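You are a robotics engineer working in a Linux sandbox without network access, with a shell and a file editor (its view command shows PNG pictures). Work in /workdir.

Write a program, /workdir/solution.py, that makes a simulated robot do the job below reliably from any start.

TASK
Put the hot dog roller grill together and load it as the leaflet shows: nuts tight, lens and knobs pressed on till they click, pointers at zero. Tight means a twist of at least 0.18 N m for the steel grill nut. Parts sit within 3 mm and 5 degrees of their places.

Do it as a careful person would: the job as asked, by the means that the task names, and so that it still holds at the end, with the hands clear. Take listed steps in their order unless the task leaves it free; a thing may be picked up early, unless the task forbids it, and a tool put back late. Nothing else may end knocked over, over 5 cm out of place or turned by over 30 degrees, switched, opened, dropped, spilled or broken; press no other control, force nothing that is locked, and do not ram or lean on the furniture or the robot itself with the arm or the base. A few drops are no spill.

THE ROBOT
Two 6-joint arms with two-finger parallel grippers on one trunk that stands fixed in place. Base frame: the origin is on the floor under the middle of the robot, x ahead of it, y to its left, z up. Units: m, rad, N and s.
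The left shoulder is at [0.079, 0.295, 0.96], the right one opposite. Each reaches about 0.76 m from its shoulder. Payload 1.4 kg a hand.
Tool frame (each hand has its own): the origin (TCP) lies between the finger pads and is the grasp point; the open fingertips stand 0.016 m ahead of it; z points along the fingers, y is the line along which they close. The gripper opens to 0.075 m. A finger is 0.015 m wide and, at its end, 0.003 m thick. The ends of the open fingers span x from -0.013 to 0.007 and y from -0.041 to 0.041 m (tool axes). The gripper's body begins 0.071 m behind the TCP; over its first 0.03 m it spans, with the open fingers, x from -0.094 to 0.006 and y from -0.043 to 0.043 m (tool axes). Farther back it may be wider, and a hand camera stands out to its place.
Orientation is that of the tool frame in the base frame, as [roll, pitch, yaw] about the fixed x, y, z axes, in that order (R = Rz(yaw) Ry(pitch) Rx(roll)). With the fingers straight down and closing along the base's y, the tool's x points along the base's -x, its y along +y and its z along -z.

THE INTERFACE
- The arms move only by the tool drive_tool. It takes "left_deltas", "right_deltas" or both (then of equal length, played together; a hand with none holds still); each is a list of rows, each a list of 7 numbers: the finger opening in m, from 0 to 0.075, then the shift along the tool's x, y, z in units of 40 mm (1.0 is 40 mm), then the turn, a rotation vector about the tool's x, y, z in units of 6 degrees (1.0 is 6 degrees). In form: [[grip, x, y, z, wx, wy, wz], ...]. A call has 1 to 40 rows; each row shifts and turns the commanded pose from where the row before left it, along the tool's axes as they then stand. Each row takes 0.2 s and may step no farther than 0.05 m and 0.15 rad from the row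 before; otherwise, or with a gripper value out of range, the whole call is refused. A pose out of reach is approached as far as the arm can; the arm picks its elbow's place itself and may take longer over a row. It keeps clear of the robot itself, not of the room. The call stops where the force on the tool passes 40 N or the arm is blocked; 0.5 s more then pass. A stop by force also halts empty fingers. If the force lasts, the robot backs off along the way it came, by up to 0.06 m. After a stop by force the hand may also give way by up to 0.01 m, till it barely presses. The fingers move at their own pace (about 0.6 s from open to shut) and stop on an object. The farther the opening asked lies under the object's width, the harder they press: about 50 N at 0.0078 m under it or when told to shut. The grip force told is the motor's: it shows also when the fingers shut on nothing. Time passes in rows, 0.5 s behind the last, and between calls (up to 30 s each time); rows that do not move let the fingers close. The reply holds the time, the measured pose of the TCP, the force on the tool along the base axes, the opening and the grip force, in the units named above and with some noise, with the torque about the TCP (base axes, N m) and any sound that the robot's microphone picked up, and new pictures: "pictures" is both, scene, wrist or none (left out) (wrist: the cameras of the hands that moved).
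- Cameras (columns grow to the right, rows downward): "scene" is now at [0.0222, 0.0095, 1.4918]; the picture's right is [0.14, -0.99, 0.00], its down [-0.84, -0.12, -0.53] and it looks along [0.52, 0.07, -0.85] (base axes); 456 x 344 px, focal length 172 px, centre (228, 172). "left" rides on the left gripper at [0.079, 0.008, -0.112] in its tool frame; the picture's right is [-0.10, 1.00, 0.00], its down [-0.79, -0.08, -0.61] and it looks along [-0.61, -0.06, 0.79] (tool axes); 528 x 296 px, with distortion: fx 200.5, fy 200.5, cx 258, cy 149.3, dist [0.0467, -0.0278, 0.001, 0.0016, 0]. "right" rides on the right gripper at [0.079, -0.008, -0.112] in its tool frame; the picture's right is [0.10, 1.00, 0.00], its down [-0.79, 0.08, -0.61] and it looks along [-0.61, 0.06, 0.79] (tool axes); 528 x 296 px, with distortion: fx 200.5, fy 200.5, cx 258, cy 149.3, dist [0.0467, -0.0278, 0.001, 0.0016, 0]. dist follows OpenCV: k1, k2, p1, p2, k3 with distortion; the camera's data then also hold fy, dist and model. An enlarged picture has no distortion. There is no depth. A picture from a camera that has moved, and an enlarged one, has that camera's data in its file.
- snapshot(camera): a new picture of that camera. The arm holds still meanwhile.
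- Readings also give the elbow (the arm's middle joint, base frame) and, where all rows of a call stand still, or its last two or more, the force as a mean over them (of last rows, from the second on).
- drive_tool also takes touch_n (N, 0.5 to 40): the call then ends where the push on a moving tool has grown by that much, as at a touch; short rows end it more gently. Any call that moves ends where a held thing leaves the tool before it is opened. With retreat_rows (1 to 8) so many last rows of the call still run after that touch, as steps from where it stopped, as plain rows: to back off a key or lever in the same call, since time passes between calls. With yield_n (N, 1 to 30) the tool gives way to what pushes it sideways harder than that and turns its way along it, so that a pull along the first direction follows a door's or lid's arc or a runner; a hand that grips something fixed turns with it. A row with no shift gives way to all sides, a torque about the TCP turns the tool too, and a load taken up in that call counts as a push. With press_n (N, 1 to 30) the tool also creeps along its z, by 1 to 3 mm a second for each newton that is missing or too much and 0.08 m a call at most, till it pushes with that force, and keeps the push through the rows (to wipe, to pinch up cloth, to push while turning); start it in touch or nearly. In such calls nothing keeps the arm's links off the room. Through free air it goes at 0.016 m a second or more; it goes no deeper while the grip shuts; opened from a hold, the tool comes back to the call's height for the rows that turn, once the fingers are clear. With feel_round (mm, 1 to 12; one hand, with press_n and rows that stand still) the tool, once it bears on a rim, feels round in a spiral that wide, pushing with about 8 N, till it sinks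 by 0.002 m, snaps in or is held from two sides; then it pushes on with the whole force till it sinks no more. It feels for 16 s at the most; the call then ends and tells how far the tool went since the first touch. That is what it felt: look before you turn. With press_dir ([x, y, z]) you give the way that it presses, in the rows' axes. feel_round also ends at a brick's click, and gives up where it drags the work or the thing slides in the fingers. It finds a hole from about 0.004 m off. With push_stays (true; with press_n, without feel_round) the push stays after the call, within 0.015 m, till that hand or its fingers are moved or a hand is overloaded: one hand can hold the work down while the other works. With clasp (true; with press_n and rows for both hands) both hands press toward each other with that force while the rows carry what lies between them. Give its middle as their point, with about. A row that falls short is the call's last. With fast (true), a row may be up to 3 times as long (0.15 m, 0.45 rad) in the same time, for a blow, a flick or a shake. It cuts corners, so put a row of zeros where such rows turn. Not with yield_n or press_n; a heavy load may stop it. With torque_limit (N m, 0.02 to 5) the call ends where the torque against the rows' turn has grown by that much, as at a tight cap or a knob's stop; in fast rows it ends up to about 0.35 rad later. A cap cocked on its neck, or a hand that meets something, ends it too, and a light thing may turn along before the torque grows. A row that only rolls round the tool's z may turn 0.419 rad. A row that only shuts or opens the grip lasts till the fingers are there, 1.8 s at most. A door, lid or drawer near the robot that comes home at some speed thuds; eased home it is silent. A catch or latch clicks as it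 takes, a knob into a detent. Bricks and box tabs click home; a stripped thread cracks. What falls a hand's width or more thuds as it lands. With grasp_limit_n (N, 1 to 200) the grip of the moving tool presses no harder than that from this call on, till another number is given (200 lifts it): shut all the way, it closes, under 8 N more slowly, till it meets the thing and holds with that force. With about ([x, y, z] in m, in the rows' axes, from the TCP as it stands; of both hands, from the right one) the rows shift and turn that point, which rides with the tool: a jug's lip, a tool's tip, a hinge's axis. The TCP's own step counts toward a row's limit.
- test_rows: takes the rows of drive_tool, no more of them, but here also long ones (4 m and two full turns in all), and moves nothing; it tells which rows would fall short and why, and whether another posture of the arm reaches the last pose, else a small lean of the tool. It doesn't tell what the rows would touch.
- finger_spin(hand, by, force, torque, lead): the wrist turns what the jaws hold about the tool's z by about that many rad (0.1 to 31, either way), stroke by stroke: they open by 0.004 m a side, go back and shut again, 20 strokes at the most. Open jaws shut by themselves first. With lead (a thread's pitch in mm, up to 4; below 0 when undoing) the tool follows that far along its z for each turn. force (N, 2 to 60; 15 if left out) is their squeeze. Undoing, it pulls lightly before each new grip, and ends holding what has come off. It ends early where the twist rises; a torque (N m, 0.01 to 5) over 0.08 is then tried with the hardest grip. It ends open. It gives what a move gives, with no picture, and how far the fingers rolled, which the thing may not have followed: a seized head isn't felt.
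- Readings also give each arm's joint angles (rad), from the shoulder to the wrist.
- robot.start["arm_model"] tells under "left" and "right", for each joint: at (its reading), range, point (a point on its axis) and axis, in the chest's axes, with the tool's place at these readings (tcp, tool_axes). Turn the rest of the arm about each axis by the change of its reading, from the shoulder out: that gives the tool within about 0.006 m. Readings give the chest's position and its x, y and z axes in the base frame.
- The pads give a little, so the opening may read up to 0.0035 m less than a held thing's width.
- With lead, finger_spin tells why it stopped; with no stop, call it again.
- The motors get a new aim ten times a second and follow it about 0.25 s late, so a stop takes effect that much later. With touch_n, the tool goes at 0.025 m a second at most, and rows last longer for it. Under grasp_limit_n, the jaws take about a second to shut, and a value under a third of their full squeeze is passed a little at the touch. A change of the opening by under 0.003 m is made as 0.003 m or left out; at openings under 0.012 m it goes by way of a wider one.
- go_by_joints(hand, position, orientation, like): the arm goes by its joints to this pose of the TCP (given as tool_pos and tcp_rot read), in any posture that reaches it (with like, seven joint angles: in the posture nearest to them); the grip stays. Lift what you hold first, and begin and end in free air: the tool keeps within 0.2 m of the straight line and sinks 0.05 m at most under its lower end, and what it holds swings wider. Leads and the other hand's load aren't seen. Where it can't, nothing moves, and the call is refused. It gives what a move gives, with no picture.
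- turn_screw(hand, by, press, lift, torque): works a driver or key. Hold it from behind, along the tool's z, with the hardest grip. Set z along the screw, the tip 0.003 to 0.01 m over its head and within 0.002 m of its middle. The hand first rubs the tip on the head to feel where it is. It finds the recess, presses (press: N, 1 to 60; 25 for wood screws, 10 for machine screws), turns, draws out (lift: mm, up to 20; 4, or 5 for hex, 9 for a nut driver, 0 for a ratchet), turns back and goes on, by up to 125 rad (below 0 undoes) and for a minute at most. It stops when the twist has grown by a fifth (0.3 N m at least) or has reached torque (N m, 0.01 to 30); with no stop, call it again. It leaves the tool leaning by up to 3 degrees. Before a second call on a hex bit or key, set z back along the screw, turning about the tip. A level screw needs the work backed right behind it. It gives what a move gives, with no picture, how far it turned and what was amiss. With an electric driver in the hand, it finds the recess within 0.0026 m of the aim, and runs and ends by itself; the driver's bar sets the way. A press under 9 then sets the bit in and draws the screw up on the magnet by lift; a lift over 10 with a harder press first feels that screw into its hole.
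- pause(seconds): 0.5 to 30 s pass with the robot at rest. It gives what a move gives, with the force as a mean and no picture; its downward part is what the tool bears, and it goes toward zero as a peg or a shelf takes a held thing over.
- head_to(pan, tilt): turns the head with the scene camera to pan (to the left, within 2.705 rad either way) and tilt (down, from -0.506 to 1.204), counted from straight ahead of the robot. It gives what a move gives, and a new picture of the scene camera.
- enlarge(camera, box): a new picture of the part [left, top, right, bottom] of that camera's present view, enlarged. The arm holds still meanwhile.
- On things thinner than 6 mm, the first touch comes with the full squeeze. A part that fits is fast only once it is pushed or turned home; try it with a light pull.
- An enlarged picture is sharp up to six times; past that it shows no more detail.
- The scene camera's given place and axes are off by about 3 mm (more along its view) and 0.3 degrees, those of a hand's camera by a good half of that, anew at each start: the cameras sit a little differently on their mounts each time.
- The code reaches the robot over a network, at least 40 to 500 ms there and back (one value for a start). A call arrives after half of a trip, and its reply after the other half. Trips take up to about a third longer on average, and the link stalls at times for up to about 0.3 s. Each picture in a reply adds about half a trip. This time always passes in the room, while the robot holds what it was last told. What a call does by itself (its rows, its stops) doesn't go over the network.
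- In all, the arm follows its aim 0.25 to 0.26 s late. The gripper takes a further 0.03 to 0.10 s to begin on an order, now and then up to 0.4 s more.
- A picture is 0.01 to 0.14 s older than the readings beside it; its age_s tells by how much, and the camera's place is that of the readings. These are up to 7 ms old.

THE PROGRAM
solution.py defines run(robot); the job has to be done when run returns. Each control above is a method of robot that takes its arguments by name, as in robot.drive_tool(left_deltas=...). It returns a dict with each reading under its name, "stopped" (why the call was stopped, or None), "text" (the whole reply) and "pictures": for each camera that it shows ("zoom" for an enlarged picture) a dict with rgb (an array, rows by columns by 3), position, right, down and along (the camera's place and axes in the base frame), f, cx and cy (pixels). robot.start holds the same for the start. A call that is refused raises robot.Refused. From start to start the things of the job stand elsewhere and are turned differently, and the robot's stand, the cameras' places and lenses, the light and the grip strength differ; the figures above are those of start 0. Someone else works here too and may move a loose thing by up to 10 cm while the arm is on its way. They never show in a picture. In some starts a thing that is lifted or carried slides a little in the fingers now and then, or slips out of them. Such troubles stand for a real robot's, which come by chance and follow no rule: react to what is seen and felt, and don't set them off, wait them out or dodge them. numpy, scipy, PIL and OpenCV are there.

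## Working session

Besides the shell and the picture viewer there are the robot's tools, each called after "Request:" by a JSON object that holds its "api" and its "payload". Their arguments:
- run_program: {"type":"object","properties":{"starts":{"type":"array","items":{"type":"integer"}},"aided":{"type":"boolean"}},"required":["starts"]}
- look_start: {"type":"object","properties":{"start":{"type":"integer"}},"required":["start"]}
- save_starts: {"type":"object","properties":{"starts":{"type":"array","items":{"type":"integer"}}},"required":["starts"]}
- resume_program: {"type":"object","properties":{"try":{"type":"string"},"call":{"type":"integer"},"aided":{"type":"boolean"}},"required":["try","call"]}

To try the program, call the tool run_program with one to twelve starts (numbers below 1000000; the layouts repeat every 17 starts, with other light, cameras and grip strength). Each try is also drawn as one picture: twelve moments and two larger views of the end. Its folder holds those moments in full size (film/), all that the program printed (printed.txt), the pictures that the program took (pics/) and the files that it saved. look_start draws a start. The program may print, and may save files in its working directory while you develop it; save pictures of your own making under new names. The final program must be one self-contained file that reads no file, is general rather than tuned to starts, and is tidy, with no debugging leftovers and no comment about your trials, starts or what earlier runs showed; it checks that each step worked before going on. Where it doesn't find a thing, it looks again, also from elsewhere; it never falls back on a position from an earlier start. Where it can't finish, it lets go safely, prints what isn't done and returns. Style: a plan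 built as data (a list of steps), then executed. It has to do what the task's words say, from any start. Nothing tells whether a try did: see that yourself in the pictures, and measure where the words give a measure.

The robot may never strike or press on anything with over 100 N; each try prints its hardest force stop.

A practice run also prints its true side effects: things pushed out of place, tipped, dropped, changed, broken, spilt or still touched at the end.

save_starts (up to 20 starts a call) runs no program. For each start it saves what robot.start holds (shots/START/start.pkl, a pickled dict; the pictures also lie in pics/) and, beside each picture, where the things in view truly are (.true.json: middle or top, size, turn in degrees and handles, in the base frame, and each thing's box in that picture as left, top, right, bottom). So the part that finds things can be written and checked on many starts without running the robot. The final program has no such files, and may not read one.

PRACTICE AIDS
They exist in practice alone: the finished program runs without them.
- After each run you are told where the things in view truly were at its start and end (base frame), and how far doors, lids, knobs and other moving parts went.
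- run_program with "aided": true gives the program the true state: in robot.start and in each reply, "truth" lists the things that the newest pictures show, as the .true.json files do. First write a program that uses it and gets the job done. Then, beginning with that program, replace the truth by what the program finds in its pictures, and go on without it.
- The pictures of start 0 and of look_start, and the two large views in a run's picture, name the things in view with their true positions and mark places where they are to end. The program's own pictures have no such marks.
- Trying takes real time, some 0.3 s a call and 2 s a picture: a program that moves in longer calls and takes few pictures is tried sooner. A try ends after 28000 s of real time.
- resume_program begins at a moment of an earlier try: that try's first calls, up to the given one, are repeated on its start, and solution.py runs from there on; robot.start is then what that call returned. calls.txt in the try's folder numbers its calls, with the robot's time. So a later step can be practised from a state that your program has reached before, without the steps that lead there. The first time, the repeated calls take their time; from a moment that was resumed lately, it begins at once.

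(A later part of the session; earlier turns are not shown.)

```bash
cd /workdir && cat src/a_geom.py src/b_shape.py src/c_kit.py
```

```text
"""Assemble the hot dog roller grill and load it.

The head camera finds the grill and its parts by fitting edge models to enlarged pictures. The hand
cameras correct the arms' own readings against the same models, and guide each grasp and each fit.
The job is the list of steps that make_plan returns; run works through it.
"""
import itertools
from contextlib import contextmanager, suppress
from dataclasses import dataclass, field

import cv2
import numpy as np
from scipy.spatial import ConvexHull
from scipy.spatial.transform import Rotation

MM = 0.001
DEG = np.pi / 180
EX, EY, EZ = np.eye(3)
SIGNS = (1, -1)


# ---------------------------------------------------------------- poses (4 x 4 matrices, or stacks of them)

def skew(v):
    return np.array([[0, -v[2], v[1]], [v[2], 0, -v[0]], [-v[1], v[0], 0]], float)


def pose(R=np.eye(3), p=(0, 0, 0)):
    R, p = np.asarray(R, float), np.asarray(p, float)
    T = np.zeros(np.broadcast_shapes(R.shape[:-2], p.shape[:-1]) + (4, 4))
    T[..., :3, :3], T[..., :3, 3], T[..., 3, 3] = R, p, 1
    return T


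def turn(axis, angle):
    K, a = skew(axis), np.asarray(angle, float)[..., None, None]
    return pose(np.eye(3) + np.sin(a) * K + (1 - np.cos(a)) * (K @ K))


def at(x=0.0, y=0.0, z=0.0):
    return pose(p=np.stack(np.broadcast_arrays(x, y, z), axis=-1))


def inv(T):
    R = np.swapaxes(T[..., :3, :3], -1, -2)
    return pose(R, -(R @ T[..., :3, 3:])[..., 0])


def apply(T, points):
    origin = T[:3, 3] if T.ndim == 2 else T[..., None, :3, 3]
    return np.asarray(points, float) @ np.swapaxes(T[..., :3, :3], -1, -2) + origin


def shifted(T, d):
    return pose(T[..., :3, :3], T[..., :3, 3] + d)


def nudged(T, d):
    """T shifted by d[:3] and turned by d[3:] about its own origin, along the outer axes."""
    d = np.array(d, float)
    return pose(Rotation.from_rotvec(d[..., 3:]).as_matrix() @ T[..., :3, :3], T[..., :3, 3] + d[..., :3])


def offset(A, B):
    """The nudge that takes pose A to pose B."""
    R = B[..., :3, :3] @ np.swapaxes(A[..., :3, :3], -1, -2)
    return np.concatenate([B[..., :3, 3] - A[..., :3, 3], Rotation.from_matrix(R).as_rotvec()], axis=-1)


def norm(v):
    return np.linalg.norm(v, axis=-1)


def unit(v):
    return np.asarray(v, float) / np.maximum(norm(v), 1e-12)[..., None]


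def across(axis):
    """Two unit vectors at right angles to an axis and to each other."""
    u = unit(np.cross(axis, EX if abs(axis[0]) < 0.9 * norm(axis) else EY))
    return u, np.cross(unit(axis), u)


def heading(T):
    return np.arctan2(T[..., 1, 0], T[..., 0, 0])


def level(T, z):
    """The upright pose at height z with the place and heading of T."""
    return at(T[..., 0, 3], T[..., 1, 3], z) @ turn(EZ, heading(T))


def wrapped(angle, period=2 * np.pi):
    return (angle + period / 2) % period - period / 2


def spread(shift_mm, turn_deg, axes=np.eye(4)):
    """Covariance of a pose from its standard deviations, which hold along the given axes."""
    A = np.kron(np.eye(2), axes[:3, :3]) * np.r_[np.ones(3) * shift_mm * MM, np.ones(3) * turn_deg * DEG]
    return A @ A.T


def grid(*ranges):
    """All combinations of the ranges' values, as one flat array per range."""
    return [a.ravel() for a in np.meshgrid(*[np.asarray(r, float) for r in ranges], indexing="ij")]


# ---------------------------------------------------------------- shapes

class Shape:
    """A rigid thing: convex solids, and the edges that pictures show of it. Built in mm."""

    PITCH = 0.7

    def __init__(self):
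        self.solids, self.corners, self.rods, self.balls = [], [], [], []
        self.points, self.steps = np.zeros((0, 3)), np.zeros((0, 3))

    def solid(self, corners):
        corners = np.asarray(corners, float) * MM
        planes = ConvexHull(corners).equations
        self.solids.append(planes[np.unique(planes.round(5), axis=0, return_index=True)[1]])
        self.corners.append(corners)
        return self

    def _edge(self, points, steps):
        self.points = np.r_[self.points, points * MM]
        self.steps = np.r_[self.steps, np.broadcast_to(steps, points.shape) * MM]
        return self

    def line(self, *path):
        for a, b in zip(np.array(path[:-1], float), np.array(path[1:], float)):
            n = int(norm(b - a) / self.PITCH) + 1
            self._edge(a + np.outer(np.arange(n) + 0.5, b - a) / n, (b - a) / n)
        return self

    def ring(self, centre, radius, axis=EZ):
        u, v = across(axis)
        n = int(2 * np.pi * radius / self.PITCH * 2) + 1
        t = np.arange(n)[:, None] * 2 * np.pi / n
        return self._edge(np.array(centre) + radius * (np.cos(t) * u + np.sin(t) * v),
                          (np.cos(t) * v - np.sin(t) * u) * 2 * np.pi * radius / n)

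    def prism(self, outline, along, edges=True):
        a = np.asarray(outline, float)
        b = a + along
        if edges:
            self.line(*a, a[0]).line(*b, b[0])
            for p, q in zip(a, b):
                self.line(p, q)
        return self.solid(np.r_[a, b])

    def box(self, x, y, z, edges=True):
        outline = [(x[i], y[j], z[0]) for i, j in ((0, 0), (1, 0), (1, 1), (0, 1))]
        return self.prism(outline, (0, 0, z[1] - z[0]), edges)

    def outline(self, a, b, radius, side=(0, 0, 0)):
        """The outlines of a cylinder, which depend on the point of view; of its half toward side, if that is given."""
        self.rods.append((np.array(a, float) * MM, np.array(b, float) * MM, radius * MM, np.array(side, float)))
        return self

    def drum(self, a, b, radius, end_radius=None):
        u, v = across(np.subtract(b, a))
        t = np.linspace(0, 2 * np.pi, 16 if radius > 6 else 8, endpoint=False)[:, None]
        circle = np.cos(t) * u + np.sin(t) * v
        return self.solid(np.r_[radius * circle + a, (end_radius or radius) * circle + b])

    def rod(self, a, b, radius):
        return self.outline(a, b, radius).drum(a, b, radius)

    def ball(self, centre, radius, side):
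        """The outline of the half of a ball that lies toward side."""
        self.balls.append((np.array(centre, float) * MM, radius * MM, np.array(side, float)))
        return self

    def add(self, other, T):
        """Take in the solids of another shape at T."""
        for planes, corners in zip(other.solids, other.corners):
            normals = planes[:, :3] @ T[:3, :3].T
            self.solids.append(np.c_[normals, planes[:, 3] - normals @ T[:3, 3]])
            self.corners.append(apply(T, corners))
        return self

    def edges(self, eye):
        """Points on all edges and outlines as seen from eye, and the steps between them."""
        points, steps = [self.points], [self.steps]
        for a, b, radius, side in self.rods:
            axis = unit(b - a)
            out = eye - a - (eye - a) @ axis * axis
            k = radius / max(norm(out), radius)
            n = int(norm(b - a) / MM / self.PITCH) + 1
            for sign in (1, -1):
                rim = radius * (k * unit(out) + sign * np.sqrt(1 - k * k) * np.cross(axis, unit(out)))
                points.append(a + rim + np.outer(np.arange(n) + 0.5, b - a) / n)
                steps.append(np.tile((b - a) / n * (rim @ side >= 0), (n, 1)))
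        for centre, radius, side in self.balls:
            k = min(radius / norm(eye - centre), 1.0)
            u, v = across(eye - centre)
            t = np.linspace(0, 2 * np.pi, 96, endpoint=False)[:, None]
            r = radius * np.sqrt(1 - k * k)
            rim = radius * k * unit(eye - centre) + r * (np.cos(t) * u + np.sin(t) * v)
            points.append(centre + rim)
            steps.append((np.cos(t) * v - np.sin(t) * u) * r * 2 * np.pi / 96 * (rim @ side > 0)[:, None])
        return np.concatenate(points), np.concatenate(steps)

    def surface(self):
        """Points spread over the edges and corners."""
        return np.concatenate([self.edges(EZ)[0][::14], *[corners[::2] for corners in self.corners]])

    def hides(self, eye, points, margin):
        """Which points the solids, grown by margin, hide from the eye."""
        hidden = np.zeros(len(points), bool)
        rays = points - eye
        for planes in self.solids:
            room = margin - planes[:, :3] @ eye - planes[:, 3]
            rate = rays @ planes[:, :3].T
            t = room / np.where(np.abs(rate) < 1e-12, 1e-12, rate)
            enter = np.where(rate < 0, t, 0).max(axis=1, initial=0)
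            leave = np.where(rate >= 0, t, 1).min(axis=1, initial=1)
            hidden |= enter < leave
        return hidden

    def gap(self, points, most):
        """A lower bound for each point's distance from the solids, up to most; below 0 inside."""
        def near(points, corners):
            return np.all((points > corners.min(axis=0) - most) & (points < corners.max(axis=0) + most), axis=1)

        gaps = np.full(len(points), float(most))
        rows = np.flatnonzero(near(points, np.concatenate(self.corners)))
        for planes, corners in zip(self.solids, self.corners) if len(rows) else ():
            close = rows[near(points[rows], corners)]
            gaps[close] = np.minimum(gaps[close], (points[close] @ planes[:, :3].T + planes[:, 3]).max(axis=1))
        return gaps


# ---------------------------------------------------------------- the kit (mm; x away from the user, y to the left)

BED_X, DECK_Z, WALL_Z, AXLE_Z = 26.5, 45, 85, 76
SLOT_XS = BED_X + 30 * np.arange(-2, 3)
STUD_Y, STUD_Z, PIN_X = 112, 111, 55
SHAFT_X, SHAFT_Y, SHAFT_Z, LAMP_Z = -87.5, 55, 57, 54
BRACKET_X, BRACKET_Z = -59.5, 75
COVER_HEIGHT = 12


def grill_shape():
    s = Shape()
    r = 4
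    x, y, heights = 107.5 - r, 132 - r, (6 + r, DECK_Z - r)
    s.solid([(i * (x + a * r), j * (y + b * r), z + k * c * r)
             for i in SIGNS for j in SIGNS for z, k in zip(heights, (-1, 1))
             for a, b, c in ((1, 0, 0), (0, 1, 0), (0, 0, 1), (.7, .7, 0), (.7, 0, .7), (0, .7, .7))])
    for i, z in itertools.product(SIGNS, heights):
        s.outline((i * x, -y, z), (i * x, y, z), r).outline((-x, i * y, z), (x, i * y, z), r)
    for i, j in itertools.product(SIGNS, SIGNS):
        s.outline((i * x, j * y, heights[0]), (i * x, j * y, heights[1]), r)
    lamp = (SHAFT_X, 0, DECK_Z), (SHAFT_X, 0, LAMP_Z)
    s.rod(*lamp, 5).ring(lamp[0], 5).ring(lamp[1], 5)
    for j in SIGNS:
        a, b = BED_X + j * 67, BED_X + j * 71
        s.box((a, b), (-85, 85), (DECK_Z, 50), False)
        s.line((a, -85, 50), (b, -85, 50), (b, 85, 50), (a, 85, 50), (a, -85, 50))
        a, b = BED_X - 76, BED_X + 76
        s.box((a, b), (j * 104.1, j * 132), (DECK_Z, WALL_Z - 0.3))
        s.box((a, b), (j * 90, j * 104.1), (DECK_Z, 72), False)
        s.line((a, j * 90, 72), (a, j * 90, DECK_Z), (b, j * 90, DECK_Z), (b, j * 90, 72))
        for k in range(-3, 3):
            p, q = max(BED_X + 30 * k + 4.6, a), min(BED_X + 30 * k + 25.4, b)
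            tooth = [(p, 72), (p, 80), (p + 3, WALL_Z), (q - 3, WALL_Z), (q, 80), (q, 72)]
            face = [(u, j * 90, w) for u, w in tooth]
            s.prism(face, (0, j * 14, 0), False).line(*face, *[(q + 9.2, j * 90, 72)] * (k < 2))
            for u, w in tooth[2:4]:
                s.line((u, j * 90, w), (u, j * 104, w))
        for u, top in ((BED_X, STUD_Z), (BED_X - PIN_X, 95), (BED_X + PIN_X, 95)):
            s.rod((u, j * STUD_Y, WALL_Z), (u, j * STUD_Y, top - 1), 3).ring((u, j * STUD_Y, top), 2)
        foot, neck, top = ((SHAFT_X, j * SHAFT_Y, z) for z in (DECK_Z, SHAFT_Z - 1, SHAFT_Z))
        s.rod(foot, neck, 4).ring(neck, 4).ring(top, 3)
        s.box((BRACKET_X - 6.7, BRACKET_X + 6.7), (j * 80.2, j * 95.8), (DECK_Z, BRACKET_Z - 0.2))
        s.line(*[(BRACKET_X + u, j * v, BRACKET_Z - 0.2) for u, v in ((-2.7, 80), (-2.7, 91), (2.7, 91), (2.7, 80))])
    return s


def pan_shape():
    s = Shape().box((-82, 82), (-61, 61), (0, 2), False)
    for j in SIGNS:
        s.box((-83, 83), (j * 63.5, j * 64.8), (3.8, 15.2), False)
        s.box((j * 84.5, j * 85.8), (-62, 62), (3.8, 15.2), False)
        for r, z, up, out in ((0.8, 15.2, EZ, 0), (3.8, 3.8, -EZ, j)):
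            s.outline((-80, j * (65 - r), z), (80, j * (65 - r), z), r, up + out * EY)
            s.outline((j * (86 - r), -59, z), (j * (86 - r), 59, z), r, up + out * EX)
    return s


def roller_shape():
    s = Shape().rod((-87.3, 0, 0), (87.3, 0, 0), 10.9)
    for j in SIGNS:
        s.rod((j * 88.3, 0, 0), (j * 102, 0, 0), 3.95)
        for x, radius in ((87.3, 10.9), (88.3, 9.9), (102, 3.95), (103, 2.95)):
            s.ring((j * x, 0, 0), radius, EX)
    return s


def cover_shape():
    s = Shape().box((-76, 76), (-20, 20), (0, COVER_HEIGHT))
    for x in (-PIN_X, 0, PIN_X):
        s.ring((x, 0, COVER_HEIGHT), 3.5)
    return s


def nut_shape():
    s = Shape().outline((0, 0, 6.2), (0, 0, 16.8), 14.6).drum((0, 0, 6.2), (0, 0, 18), 14.3, 14)
    s.rod((0, 0, 0), (0, 0, 6.2), 8.3)
    for z, radius in ((0, 8.3), (6.2, 14.6), (18, 14), (18, 3.25)):
        s.ring((0, 0, z), radius)
    return s


def lens_shape():
    s = Shape().rod((0, 0, 0), (0, 0, 9), 10.8).ring((0, 0, 0), 10.8).ball((0, 0, 9), 10.8, EZ)
    return s.drum((0, 0, 9), (0, 0, 15), 10.3, 8.5).drum((0, 0, 15), (0, 0, 19), 8.5, 3)


def knob_shape():
    s = Shape().rod((0, 0, 0.7), (0, 0, 10.5), 14.6).rod((0, 0, 10.5), (0, 0, 19.7), 14.15)
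    s.drum((0, 0, 19.7), (0, 0, 21.7), 14.15, 12.2)
    for z, radius in ((0.7, 14.6), (19.7, 14.15), (21.7, 12.2)):
        s.ring((0, 0, z), radius)
    return s.line(*[(x, y, 22.1) for x, y in ((2, 1.4), (12.1, 1.4), (12.1, -1.4), (2, -1.4), (2, 1.4))])


def guard_shape():
    return Shape().box((-90, 90), (-2, 2), (0, 66)).box((-90, 90), (-2.9, 2.9), (66, 76))


def wiener_shape():
    s = Shape().rod((-65, 0, 0), (65, 0, 0), 9.9)
    for j in SIGNS:
        s.ball((j * 65, 0, 0), 9.9, j * EX).drum((j * 65, 0, 0), (j * 73, 0, 0), 9.5, 5)
    return s


def leaflet_shape():
    """The leaflet on its plinth, and the wall behind it."""
    s = Shape().line((0, -210, 76), (0, 210, 76), (153, 210, 335), (153, -210, 335), (0, -210, 76))
    s.prism([(0, -210, 76), (153, -210, 335), (190, -210, 335), (190, -210, 76)], (0, 420, 0), False)
    return s.box((0, 190), (-189, 189), (0, 76), False).box((190, 240), (-900, 900), (0, 600), False)


def neighbours_shape():
    """The room left to whatever stands beside the work, in the leaflet's frame."""
    return Shape().box((-370, 190), (520, 900), (0, 110), False).box((-370, 190), (-900, -510), (0, 170), False)


def rack_shape():
    """The piece of the rack under one roller, in the roller's frame."""
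    s = Shape().box((-89, 89), (-25, 25), (-20, -14), False)
    for j in SIGNS:
        s.box((j * 89, j * 104), (-25, 25), (-20, 1), False)
    return s


def tray_shape():
    """The piece of the tray under one wiener, in the wiener's frame."""
    return Shape().box((-85, 85), (-25, 25), (-16, -10), False)


def holder_shape():
    return Shape().box((-56, 56), (-19, 19), (-4, 18), False)


# ---------------------------------------------------------------- the hand (mm, in the tool frame)

TIP_Z = 16
FINGER_CUTS = [(TIP_Z, -6.5, 3.0), (5, -15, 4.6), (-5, -23, 6.2), (-20, -37, 11), (-40, -58, 19), (-56, -94, 23),
               (-72, -94, 25)]  # height, back edge, thickness


def hand_shape(opening):
    s, half = Shape(), opening / MM / 2
    for j, piece in itertools.product(SIGNS, zip(FINGER_CUTS, FINGER_CUTS[1:])):
        s.solid([(x, j * (half + y), z) for z, back, thick in piece for x in (back, 7) for y in (0, thick)])
    return s.box((-94, 7), (-43, 43), (-88, -68), False).drum((-43.7, 0, -88), (-43.7, 0, -200), 30)


def finger_outlines(opening):
    """The outlines of the fingers as the hand's camera sees them."""
    s, half = Shape(), opening / MM / 2
    outer = [(7, 17.3, -35), (7, 10.85, -20), (7, 5.9, -5), (7, 4.5, 5), (7, 2.5, TIP_Z)]
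    inner = [(7, 0, TIP_Z), (-4.6, 0, TIP_Z), (-11.8, 0, 8), (-18.4, 0, 0), (-24.6, 0, -10), (-35.1, 0, -25)]
    for j in SIGNS:
        s.line(*[(x, j * (half + y), z) for x, y, z in outer + inner])
    return s


def finger_points(opening):
    """Points all over the lower part of the fingers."""
    heights, backs, thicks = np.array(FINGER_CUTS[::-1], float).T
    z, u, v, j = grid((16, 13, 10, 7, 3, -1, -6, -12, -19, -27, -36), np.linspace(0, 1, 5), (0, 1), SIGNS)
    x = 7 + u * (np.interp(z, heights, backs) - 7)
    return np.c_[x, j * (opening / MM / 2 + v * np.interp(z, heights, thicks)), z] * MM


def body_points(opening):
    """Points on the rest of the hand: the roots of the fingers, the body, the camera and the wrist."""
    root = opening / MM / 2 + 22
    parts = [grid(np.linspace(-70, 7, 6), np.linspace(-root, root, 5), [-48]),
             grid(np.linspace(-94, 7, 7), np.linspace(-1, 1, 7) * max(45, root), (-66, -100)),
             grid((20, 40, 60), (-15, 15), [-105]), grid((70, 94), (-22, 0, 22), (-99, -128)),
             grid((-78, -44, -10), (-34, 0, 34), (-130, -165, -200))]
    return np.concatenate([np.c_[tuple(p)] for p in parts]) * MM
```

```bash
cd /workdir && cat src/d_vision.py src/e_kinematics.py
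```

```text
# ---------------------------------------------------------------- fitting shapes to pictures

def camera_pose(picture):
    axes = np.array([picture["right"], picture["down"], picture["along"]], float).T
    return pose(Rotation.from_matrix(axes).as_matrix(), picture["position"])


class View:
    """One picture without distortion, and the pose of its camera in the frame of the work.

    Screens are (shape, pose, margin) of whatever may hide things.
    """

    def __init__(self, picture, camera=None):
        self.camera = camera_pose(picture) if camera is None else camera
        self.f = picture["f"]
        self.centre = np.array([picture["cx"], picture["cy"]]) - 0.5
        self.rgb = np.ascontiguousarray(picture["rgb"][..., :3])
        if picture.get("dist") is not None:
            K = np.array([[self.f, 0, self.centre[0]], [0, self.f, self.centre[1]], [0, 0, 1]])
            size = self.rgb.shape[1::-1]
            maps = cv2.initUndistortRectifyMap(K, np.array(picture["dist"], float), None, K, size, cv2.CV_32FC1)
            self.rgb = cv2.remap(self.rgb, *maps, cv2.INTER_LINEAR, borderMode=cv2.BORDER_REPLICATE)
        self.size = np.array(self.rgb.shape[1::-1])
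        mix = np.array([[0.33, 0.5, 0.17], [0.6, -0.6, 0], [0.35, 0.35, -0.7]], np.float32)
        tone = 255 * (self.rgb.astype(np.float32) / 255) ** 0.8
        self.image = cv2.GaussianBlur(tone @ mix.T, (0, 0), 0.8)
        self.maps, self.screens = {}, []

    def project(self, points):
        c = apply(inv(self.camera), points)
        return c[..., :2] / np.maximum(c[..., 2:], 1e-3) * self.f + self.centre

    def rays(self, pixels):
        d = (np.asarray(pixels, float) - self.centre) / self.f
        return np.concatenate([d, np.ones_like(d[..., :1])], axis=-1) @ self.camera[:3, :3].T

    def at_height(self, pixels, z):
        d = self.rays(pixels)
        return self.camera[:3, 3] + d * ((z - self.camera[2, 3]) / d[..., 2:])

    def holds(self, pixels, margin=3):
        return np.all((pixels >= margin) & (pixels <= self.size - 1 - margin), axis=-1)

    def hidden(self, points, screens=()):
        """Which points lie behind the given screens or the view's own."""
        hidden = np.zeros(len(points), bool)
        for shape, T, margin in [*screens, *self.screens]:
            hidden[~hidden] = shape.hides(apply(inv(T), self.camera[:3, 3]), apply(inv(T), points[~hidden]), margin)
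        return hidden

    def sample(self, image, pixels):
        flat = pixels.reshape(len(pixels), -1, 2).astype(np.float32)
        out = cv2.remap(image, flat[..., 0], flat[..., 1], cv2.INTER_LINEAR, borderMode=cv2.BORDER_REPLICATE)
        return out.reshape(pixels.shape[:-1] + image.shape[2:])

    def edge_maps(self, reach):
        """For each of 12 directions, how clear an edge across it lies near each pixel (0 to 1)."""
        if None not in self.maps:
            gx, gy = (cv2.Sobel(self.image, cv2.CV_32F, i, 1 - i) / 8 for i in (1, 0))
            xx, xy, yy = (cv2.GaussianBlur((a * b).sum(axis=2), (0, 0), 1.0)
                          for a, b in ((gx, gx), (gx, gy), (gy, gy)))
            strength = np.sqrt(np.hypot(xx - yy, 2 * xy))
            angle = 0.5 * np.arctan2(2 * xy, xx - yy)
            crest = strength / (cv2.dilate(strength, np.ones((5, 5), np.uint8)) + 0.3)
            clear = crest ** 2 * strength ** 2 / (strength ** 2 + 6.0)
            self.maps[None] = [clear * np.cos(angle - k * np.pi / 12) ** 16 for k in range(12)]
        if reach not in self.maps:
            disc = cv2.getStructuringElement(cv2.MORPH_ELLIPSE, (2 * reach + 1,) * 2)
            self.maps[reach] = np.array([cv2.GaussianBlur(cv2.dilate(m, disc), (0, 0), 0.5 + 0.6 * reach)
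                                         for m in self.maps[None]])
        return self.maps[reach]

    def normals(self, points, steps):
        pixels = self.project(points)
        along = self.project(points + steps) - pixels
        return pixels, unit(along[..., ::-1] * (1, -1)), norm(along)

    def visible(self, shape, T, screens=(), spacing=5.0):
        """Evenly spaced edge points of the shape at T that this picture shows, in the shape's frame."""
        eye = apply(inv(T), self.camera[:3, 3])
        points, steps = shape.edges(eye)
        pixels, _, length = self.normals(apply(T, points), steps @ T[:3, :3].T)
        ahead = apply(inv(self.camera) @ T, points)[:, 2] > 0.02
        run = np.cumsum(length * (self.holds(pixels) & ahead)) // spacing
        keep = np.flatnonzero(np.diff(run, prepend=0) > 0)
        keep = keep[~shape.hides(eye, points[keep], -0.15 * MM)]
        keep = keep[~self.hidden(apply(T, points[keep]), screens)]
        return points[keep], steps[keep]

    def nearest_edges(self, pixels, normals, reach):
        """Along each normal: how far off the likeliest edge lies, and how clear it is (0 to 1)."""
        n = int(np.ceil(reach)) + 2
        s = np.arange(-n, n + 1.0)
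        tangents = normals[:, ::-1] * (1, -1)
        patch = self.sample(self.image, pixels[:, None, None] + s[:, None, None] * normals[:, None, None]
                            + np.array([-1.5, 0, 1.5])[:, None] * tangents[:, None, None])
        profile = patch.mean(axis=2)
        slope = norm(profile[:, 2:] - profile[:, :-2]) / 2
        askew = norm(patch[:, 2:-2, 2] - patch[:, 2:-2, 0]) / 3
        before, here, after = slope[:, :-2], slope[:, 1:-1], slope[:, 2:]
        clear = here ** 2 / (here ** 2 + 6.0) * (here >= before) * (here > after) * (askew < 0.6 * here)
        place = s[2:-2] + 0.5 * (after - before) / np.maximum(2 * here - before - after, 1e-6) * (clear > 0)
        best = np.argmax(clear * here ** 0.3 * np.exp(-2 * (place / reach) ** 2), axis=1)
        rows = np.arange(len(pixels))
        return place[rows, best], clear[rows, best] * self.holds(pixels)


class Fit:
    """A pose found in pictures, its covariance, and the share of its edges that the pictures bear out."""

    def __init__(self, T, covariance, share, count):
        self.T, self.covariance, self.share, self.count = T, covariance, share, count


def rate_poses(shape, poses, views, screens=(), reach=2, spacing=8.0, like=None):
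    """How well the edges of the shape meet the pictures' edges at each of many like poses."""
    total, count = np.zeros(len(poses)), 0
    for view in views:
        points, steps = view.visible(shape, poses[len(poses) // 2] if like is None else like, screens, spacing)
        if not len(points):
            continue
        maps = view.edge_maps(reach)
        for i in range(0, len(poses), 2000):
            turns = poses[i:i + 2000, :3, :3].transpose(0, 2, 1)
            pixels, normals, _ = view.normals(points @ turns + poses[i:i + 2000, None, :3, 3], steps @ turns)
            k = np.rint(np.arctan2(normals[..., 1], normals[..., 0]) * 12 / np.pi).astype(int) % 12
            u, v = np.clip(np.rint(pixels), 0, view.size - 1).astype(int).transpose(2, 0, 1)
            total[i:i + 2000] += np.where(view.holds(pixels), maps[k, v, u], 0.2).sum(axis=1)
        count += len(points)
    return total / max(count, 1)


def refine(shape, T, views, prior, covariance, screens=(), reaches=(8, 6, 4, 3, 2.5, 2, 2), spacing=5.0):
    """Pull the shape's edges onto the pictures' edges, from T on, held near the prior pose."""
    weight_of_prior = np.linalg.inv(covariance)
    for i, reach in enumerate(reaches):
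        if i % 3 == 0:
            seen = [view.visible(shape, T, screens, spacing) for view in views]
        rows, errors, clears = [np.zeros((0, 6))], [np.zeros(0)], [np.zeros(0)]
        for view, (points, steps) in zip(views, seen):
            if len(points):
                world = apply(T, points)
                pixels, normals, _ = view.normals(world, steps @ T[:3, :3].T)
                error, clear = view.nearest_edges(pixels, normals, reach)
                rows.append(pixel_rates(view, world, pixels, normals, T[:3, 3]))
                errors.append(error)
                clears.append(clear)
        J, error, clear = np.concatenate(rows), np.concatenate(errors), np.concatenate(clears)
        away, d = offset(prior, T), np.zeros(6)
        for _ in range(4):
            left = error - J @ d
            w = clear / (1 + (left / (0.35 * reach)) ** 2) ** 2 / (0.6 * reach) ** 2
            information = J.T @ (J * w[:, None]) + weight_of_prior
            d = np.linalg.solve(information, J.T @ (w * error) - weight_of_prior @ away)
        T = nudged(T, d)
    share = np.mean(clear * np.exp(-(left / 1.2) ** 2)) if len(error) else 0.0
    return Fit(T, np.linalg.inv(information), share, len(error))


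def pixel_rates(view, points, pixels, normals, centre):
    """How each pixel moves along its normal as the points are nudged about centre."""
    R = view.camera[:3, :3]
    depth = (points - view.camera[:3, 3]) @ R[:, 2]
    pull = np.c_[normals * view.f, -((pixels - view.centre) * normals).sum(axis=1)] / depth[:, None] @ R.T
    return np.c_[pull, np.cross(points - centre, pull)]


def locate(shape, prior, covariance, views, screens=(), enough=0.72, samples=2000):
    """Search the poses that the covariance allows around the prior, and refine the best of them."""
    first = refine(shape, prior, views, prior, covariance, screens)
    if first.share >= enough or not first.count:
        return first
    random = np.random.default_rng(0)
    values, vectors = np.linalg.eigh(covariance)
    root = vectors * np.sqrt(np.maximum(values, 0))
    kept = np.zeros((1, 6))
    for scale, reach in ((1.0, 6), (0.4, 3), (0.15, 2)):
        z = np.r_[kept, kept[random.integers(len(kept), size=samples)] + scale * random.normal(size=(samples, 6))]
        poses = nudged(prior, z @ root.T)
        score = rate_poses(shape, poses, views, screens, reach, 14.0, prior) - 0.003 * (z ** 2).sum(axis=1)
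        best = np.argsort(-score)[:20]
        kept = z[best]
    fits = [refine(shape, T, views, prior, covariance, screens) for T in poses[best[:3]]]
    whiten = np.linalg.inv(root)
    return max([first, *fits], key=lambda fit: fit.share - 0.003 * norm(whiten @ offset(prior, fit.T)) ** 2)


def zoom_box(wide, points, most):
    """The part of a wide view, of its own proportions, that shows the points; at most so many times enlarged."""
    points = points[apply(inv(wide.camera), points)[:, 2] > 0.02]
    pixels = np.clip(wide.project(points), 0, wide.size) if len(points) else np.array([(0, 0), wide.size])
    low, high = pixels.min(axis=0), pixels.max(axis=0)
    size = wide.size * np.clip(((high - low) / wide.size).max(), 1 / most, 0.9)
    corner = np.clip((low + high - size) / 2, 0, wide.size - size)
    return [int(c) for c in (*corner, *(corner + size))]


def padded(points, margin):
    return (np.reshape(points, (-1, 1, 3)) + margin * np.r_[np.eye(3), -np.eye(3)]).reshape(-1, 3)


def stitch(views, frame, x, y):
    """One picture, from straight above at 1 mm a pixel, of the ranges x and y of a frame, out of views with one eye."""
    eye = apply(inv(frame), views[0].camera[:3, 3])
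    rows, columns = np.arange(x[1], x[0], -MM), np.arange(y[1], y[0], -MM)
    points = apply(frame, np.c_[tuple(grid(rows, columns, [0]))]).reshape(len(rows), -1, 3)
    total, weight = np.zeros(points.shape, np.float32), np.full(points.shape[:2] + (1,), 1e-6, np.float32)
    for view in views:
        pixels = view.project(points)
        inside = np.minimum(pixels, view.size - 1 - pixels).min(axis=2, keepdims=True).clip(0, 60) ** 2
        total += inside * view.sample(view.rgb, pixels)
        weight += inside
    picture = dict(rgb=(total / weight).astype(np.uint8), f=eye[2] / MM,
                   cx=(y[1] - eye[1]) / MM + 0.5, cy=(x[1] - eye[0]) / MM + 0.5)
    return View(picture, frame @ pose(np.array([-EY, -EX, -EZ]).T, eye))


# ---------------------------------------------------------------- kinematics of the arms

SIDES = {"left": 1, "right": -1}
SHOULDER = np.array([0.06, 0.3, 0.96])
HUB, UPPER_ARM, FOREARM, WRIST, PALM, ASIDE, ELBOW_ZERO = 0.02, 0.264, 0.2523, 0.074, 0.1664, 0.0437, 0.2404
LEAST_BEND = 0.11
JOINT_MIN = np.array([-1.5, -1.535, 0.035, -1.535, 0.035, -2.059])
JOINT_MAX = np.array([1.9, 2.059, 3.054, 1.535, 3.106, 2.059])
JOINT_STIFFNESS = np.array([80, 80, 80, 10, 10, 10.0])
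PARKED = np.array([-1.0, -0.3, 2.0, 1.4, 1.57, 0])
RAISED = np.array([-0.6, -0.5, 1.3, 0.6, 1.57, 0])
READY = np.array([0, 0.0, 1.75, 0.95, 1.57, 0])
CHEST = Shape().box((-90, 90), (-385, 385), (860, 895), False)
FINGERS_DOWN = turn(EY, np.pi)


def shoulder(side):
    return SHOULDER * (1, SIDES[side], 1)


def links(side, q):
    """The poses of the elbow, the wrist and the tool."""
    s, q = SIDES[side], np.moveaxis(np.asarray(q, float), -1, 0)
    elbow = at(*shoulder(side)) @ turn(EZ, -s * q[0]) @ at(x=HUB) @ turn(EY, q[1]) @ at(z=UPPER_ARM)
    wrist = elbow @ turn(EY, q[2] - ELBOW_ZERO) @ at(z=FOREARM) @ turn(EY, q[3] + ELBOW_ZERO)
    tool = wrist @ at(z=WRIST) @ turn(EX, s * (np.pi / 2 - q[4])) @ turn(EZ, -s * q[5]) @ at(ASIDE, 0, PALM)
    return elbow, wrist, tool


def forward(side, q):
    return links(side, q)[2]


def inverse(side, T):
    """The joint angles for a pose of the tool, and how far (m) it lies inside the arm's range."""
    s, R = SIDES[side], T[..., :3, :3]
    w = T[..., :3, 3] - R @ (ASIDE, 0, PALM) - shoulder(side)
    swing = np.arctan2(w[..., 1], w[..., 0])
    local = turn(EZ, -swing) @ pose(R)
    pitch = np.arctan2(local[..., 0, 2], local[..., 2, 2]) % (2 * np.pi)
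    lean = -np.arcsin(np.clip(local[..., 1, 2], -1, 1))
    roll = heading(turn(EX, -lean) @ turn(EY, -pitch) @ local)
    out, up = norm(w[..., :2]) - HUB - WRIST * np.sin(pitch), w[..., 2] - WRIST * np.cos(pitch)
    span = np.hypot(out, up)
    bend = np.arccos(np.clip((span ** 2 - UPPER_ARM ** 2 - FOREARM ** 2) / (2 * UPPER_ARM * FOREARM), -1, 1))
    bend = np.maximum(bend, LEAST_BEND)
    upper = np.arctan2(out, up) - np.arctan2(FOREARM * np.sin(bend), UPPER_ARM + FOREARM * np.cos(bend))
    q = np.stack([-s * swing, upper, bend + ELBOW_ZERO, pitch - upper - bend - ELBOW_ZERO, np.pi / 2 - s * lean,
                  -s * roll], axis=-1)
    to_limits = np.minimum(q - JOINT_MIN, JOINT_MAX - q).min(axis=-1)
    return q, np.minimum(UPPER_ARM + FOREARM - span, 0.1 * to_limits)


def jacobian(side, q):
    return offset(forward(side, q), forward(side, q + 1e-6 * np.eye(6))).T / 1e-6


def pinch(point, yaw, tilt, depth):
    """Poses of the tool with its fingers level on both sides of a point and their lowest corner depth below it.

    The fingers point down and, by tilt, toward yaw; the camera is on the other side. In mm and degrees.
    """
    tilt = np.asarray(tilt) * DEG
    reach = TIP_Z - (depth - 7 * np.abs(np.sin(tilt))) / np.cos(tilt)
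    return (at(*[np.asarray(c) * MM for c in point]) @ turn(EZ, np.asarray(yaw) * DEG) @ FINGERS_DOWN
            @ turn(EY, -tilt) @ at(z=-reach * MM))


def arm_shape(side, q, opening=0.075):
    """The bulk of an arm, in the base frame."""
    elbow, wrist, tool = links(side, q)
    joints = np.array([shoulder(side) - 0.03 * EZ, shoulder(side), elbow[:3, 3], wrist[:3, 3],
                       apply(tool, (-ASIDE, 0, -0.14))]) / MM
    s = Shape().add(hand_shape(opening).drum((0, 0, -115), (100, 0, -115), 30), tool)
    for a, b in zip(joints, joints[1:]):
        s.drum(a - 25 * unit(b - a), b + 25 * unit(b - a), 50)
    return s
```

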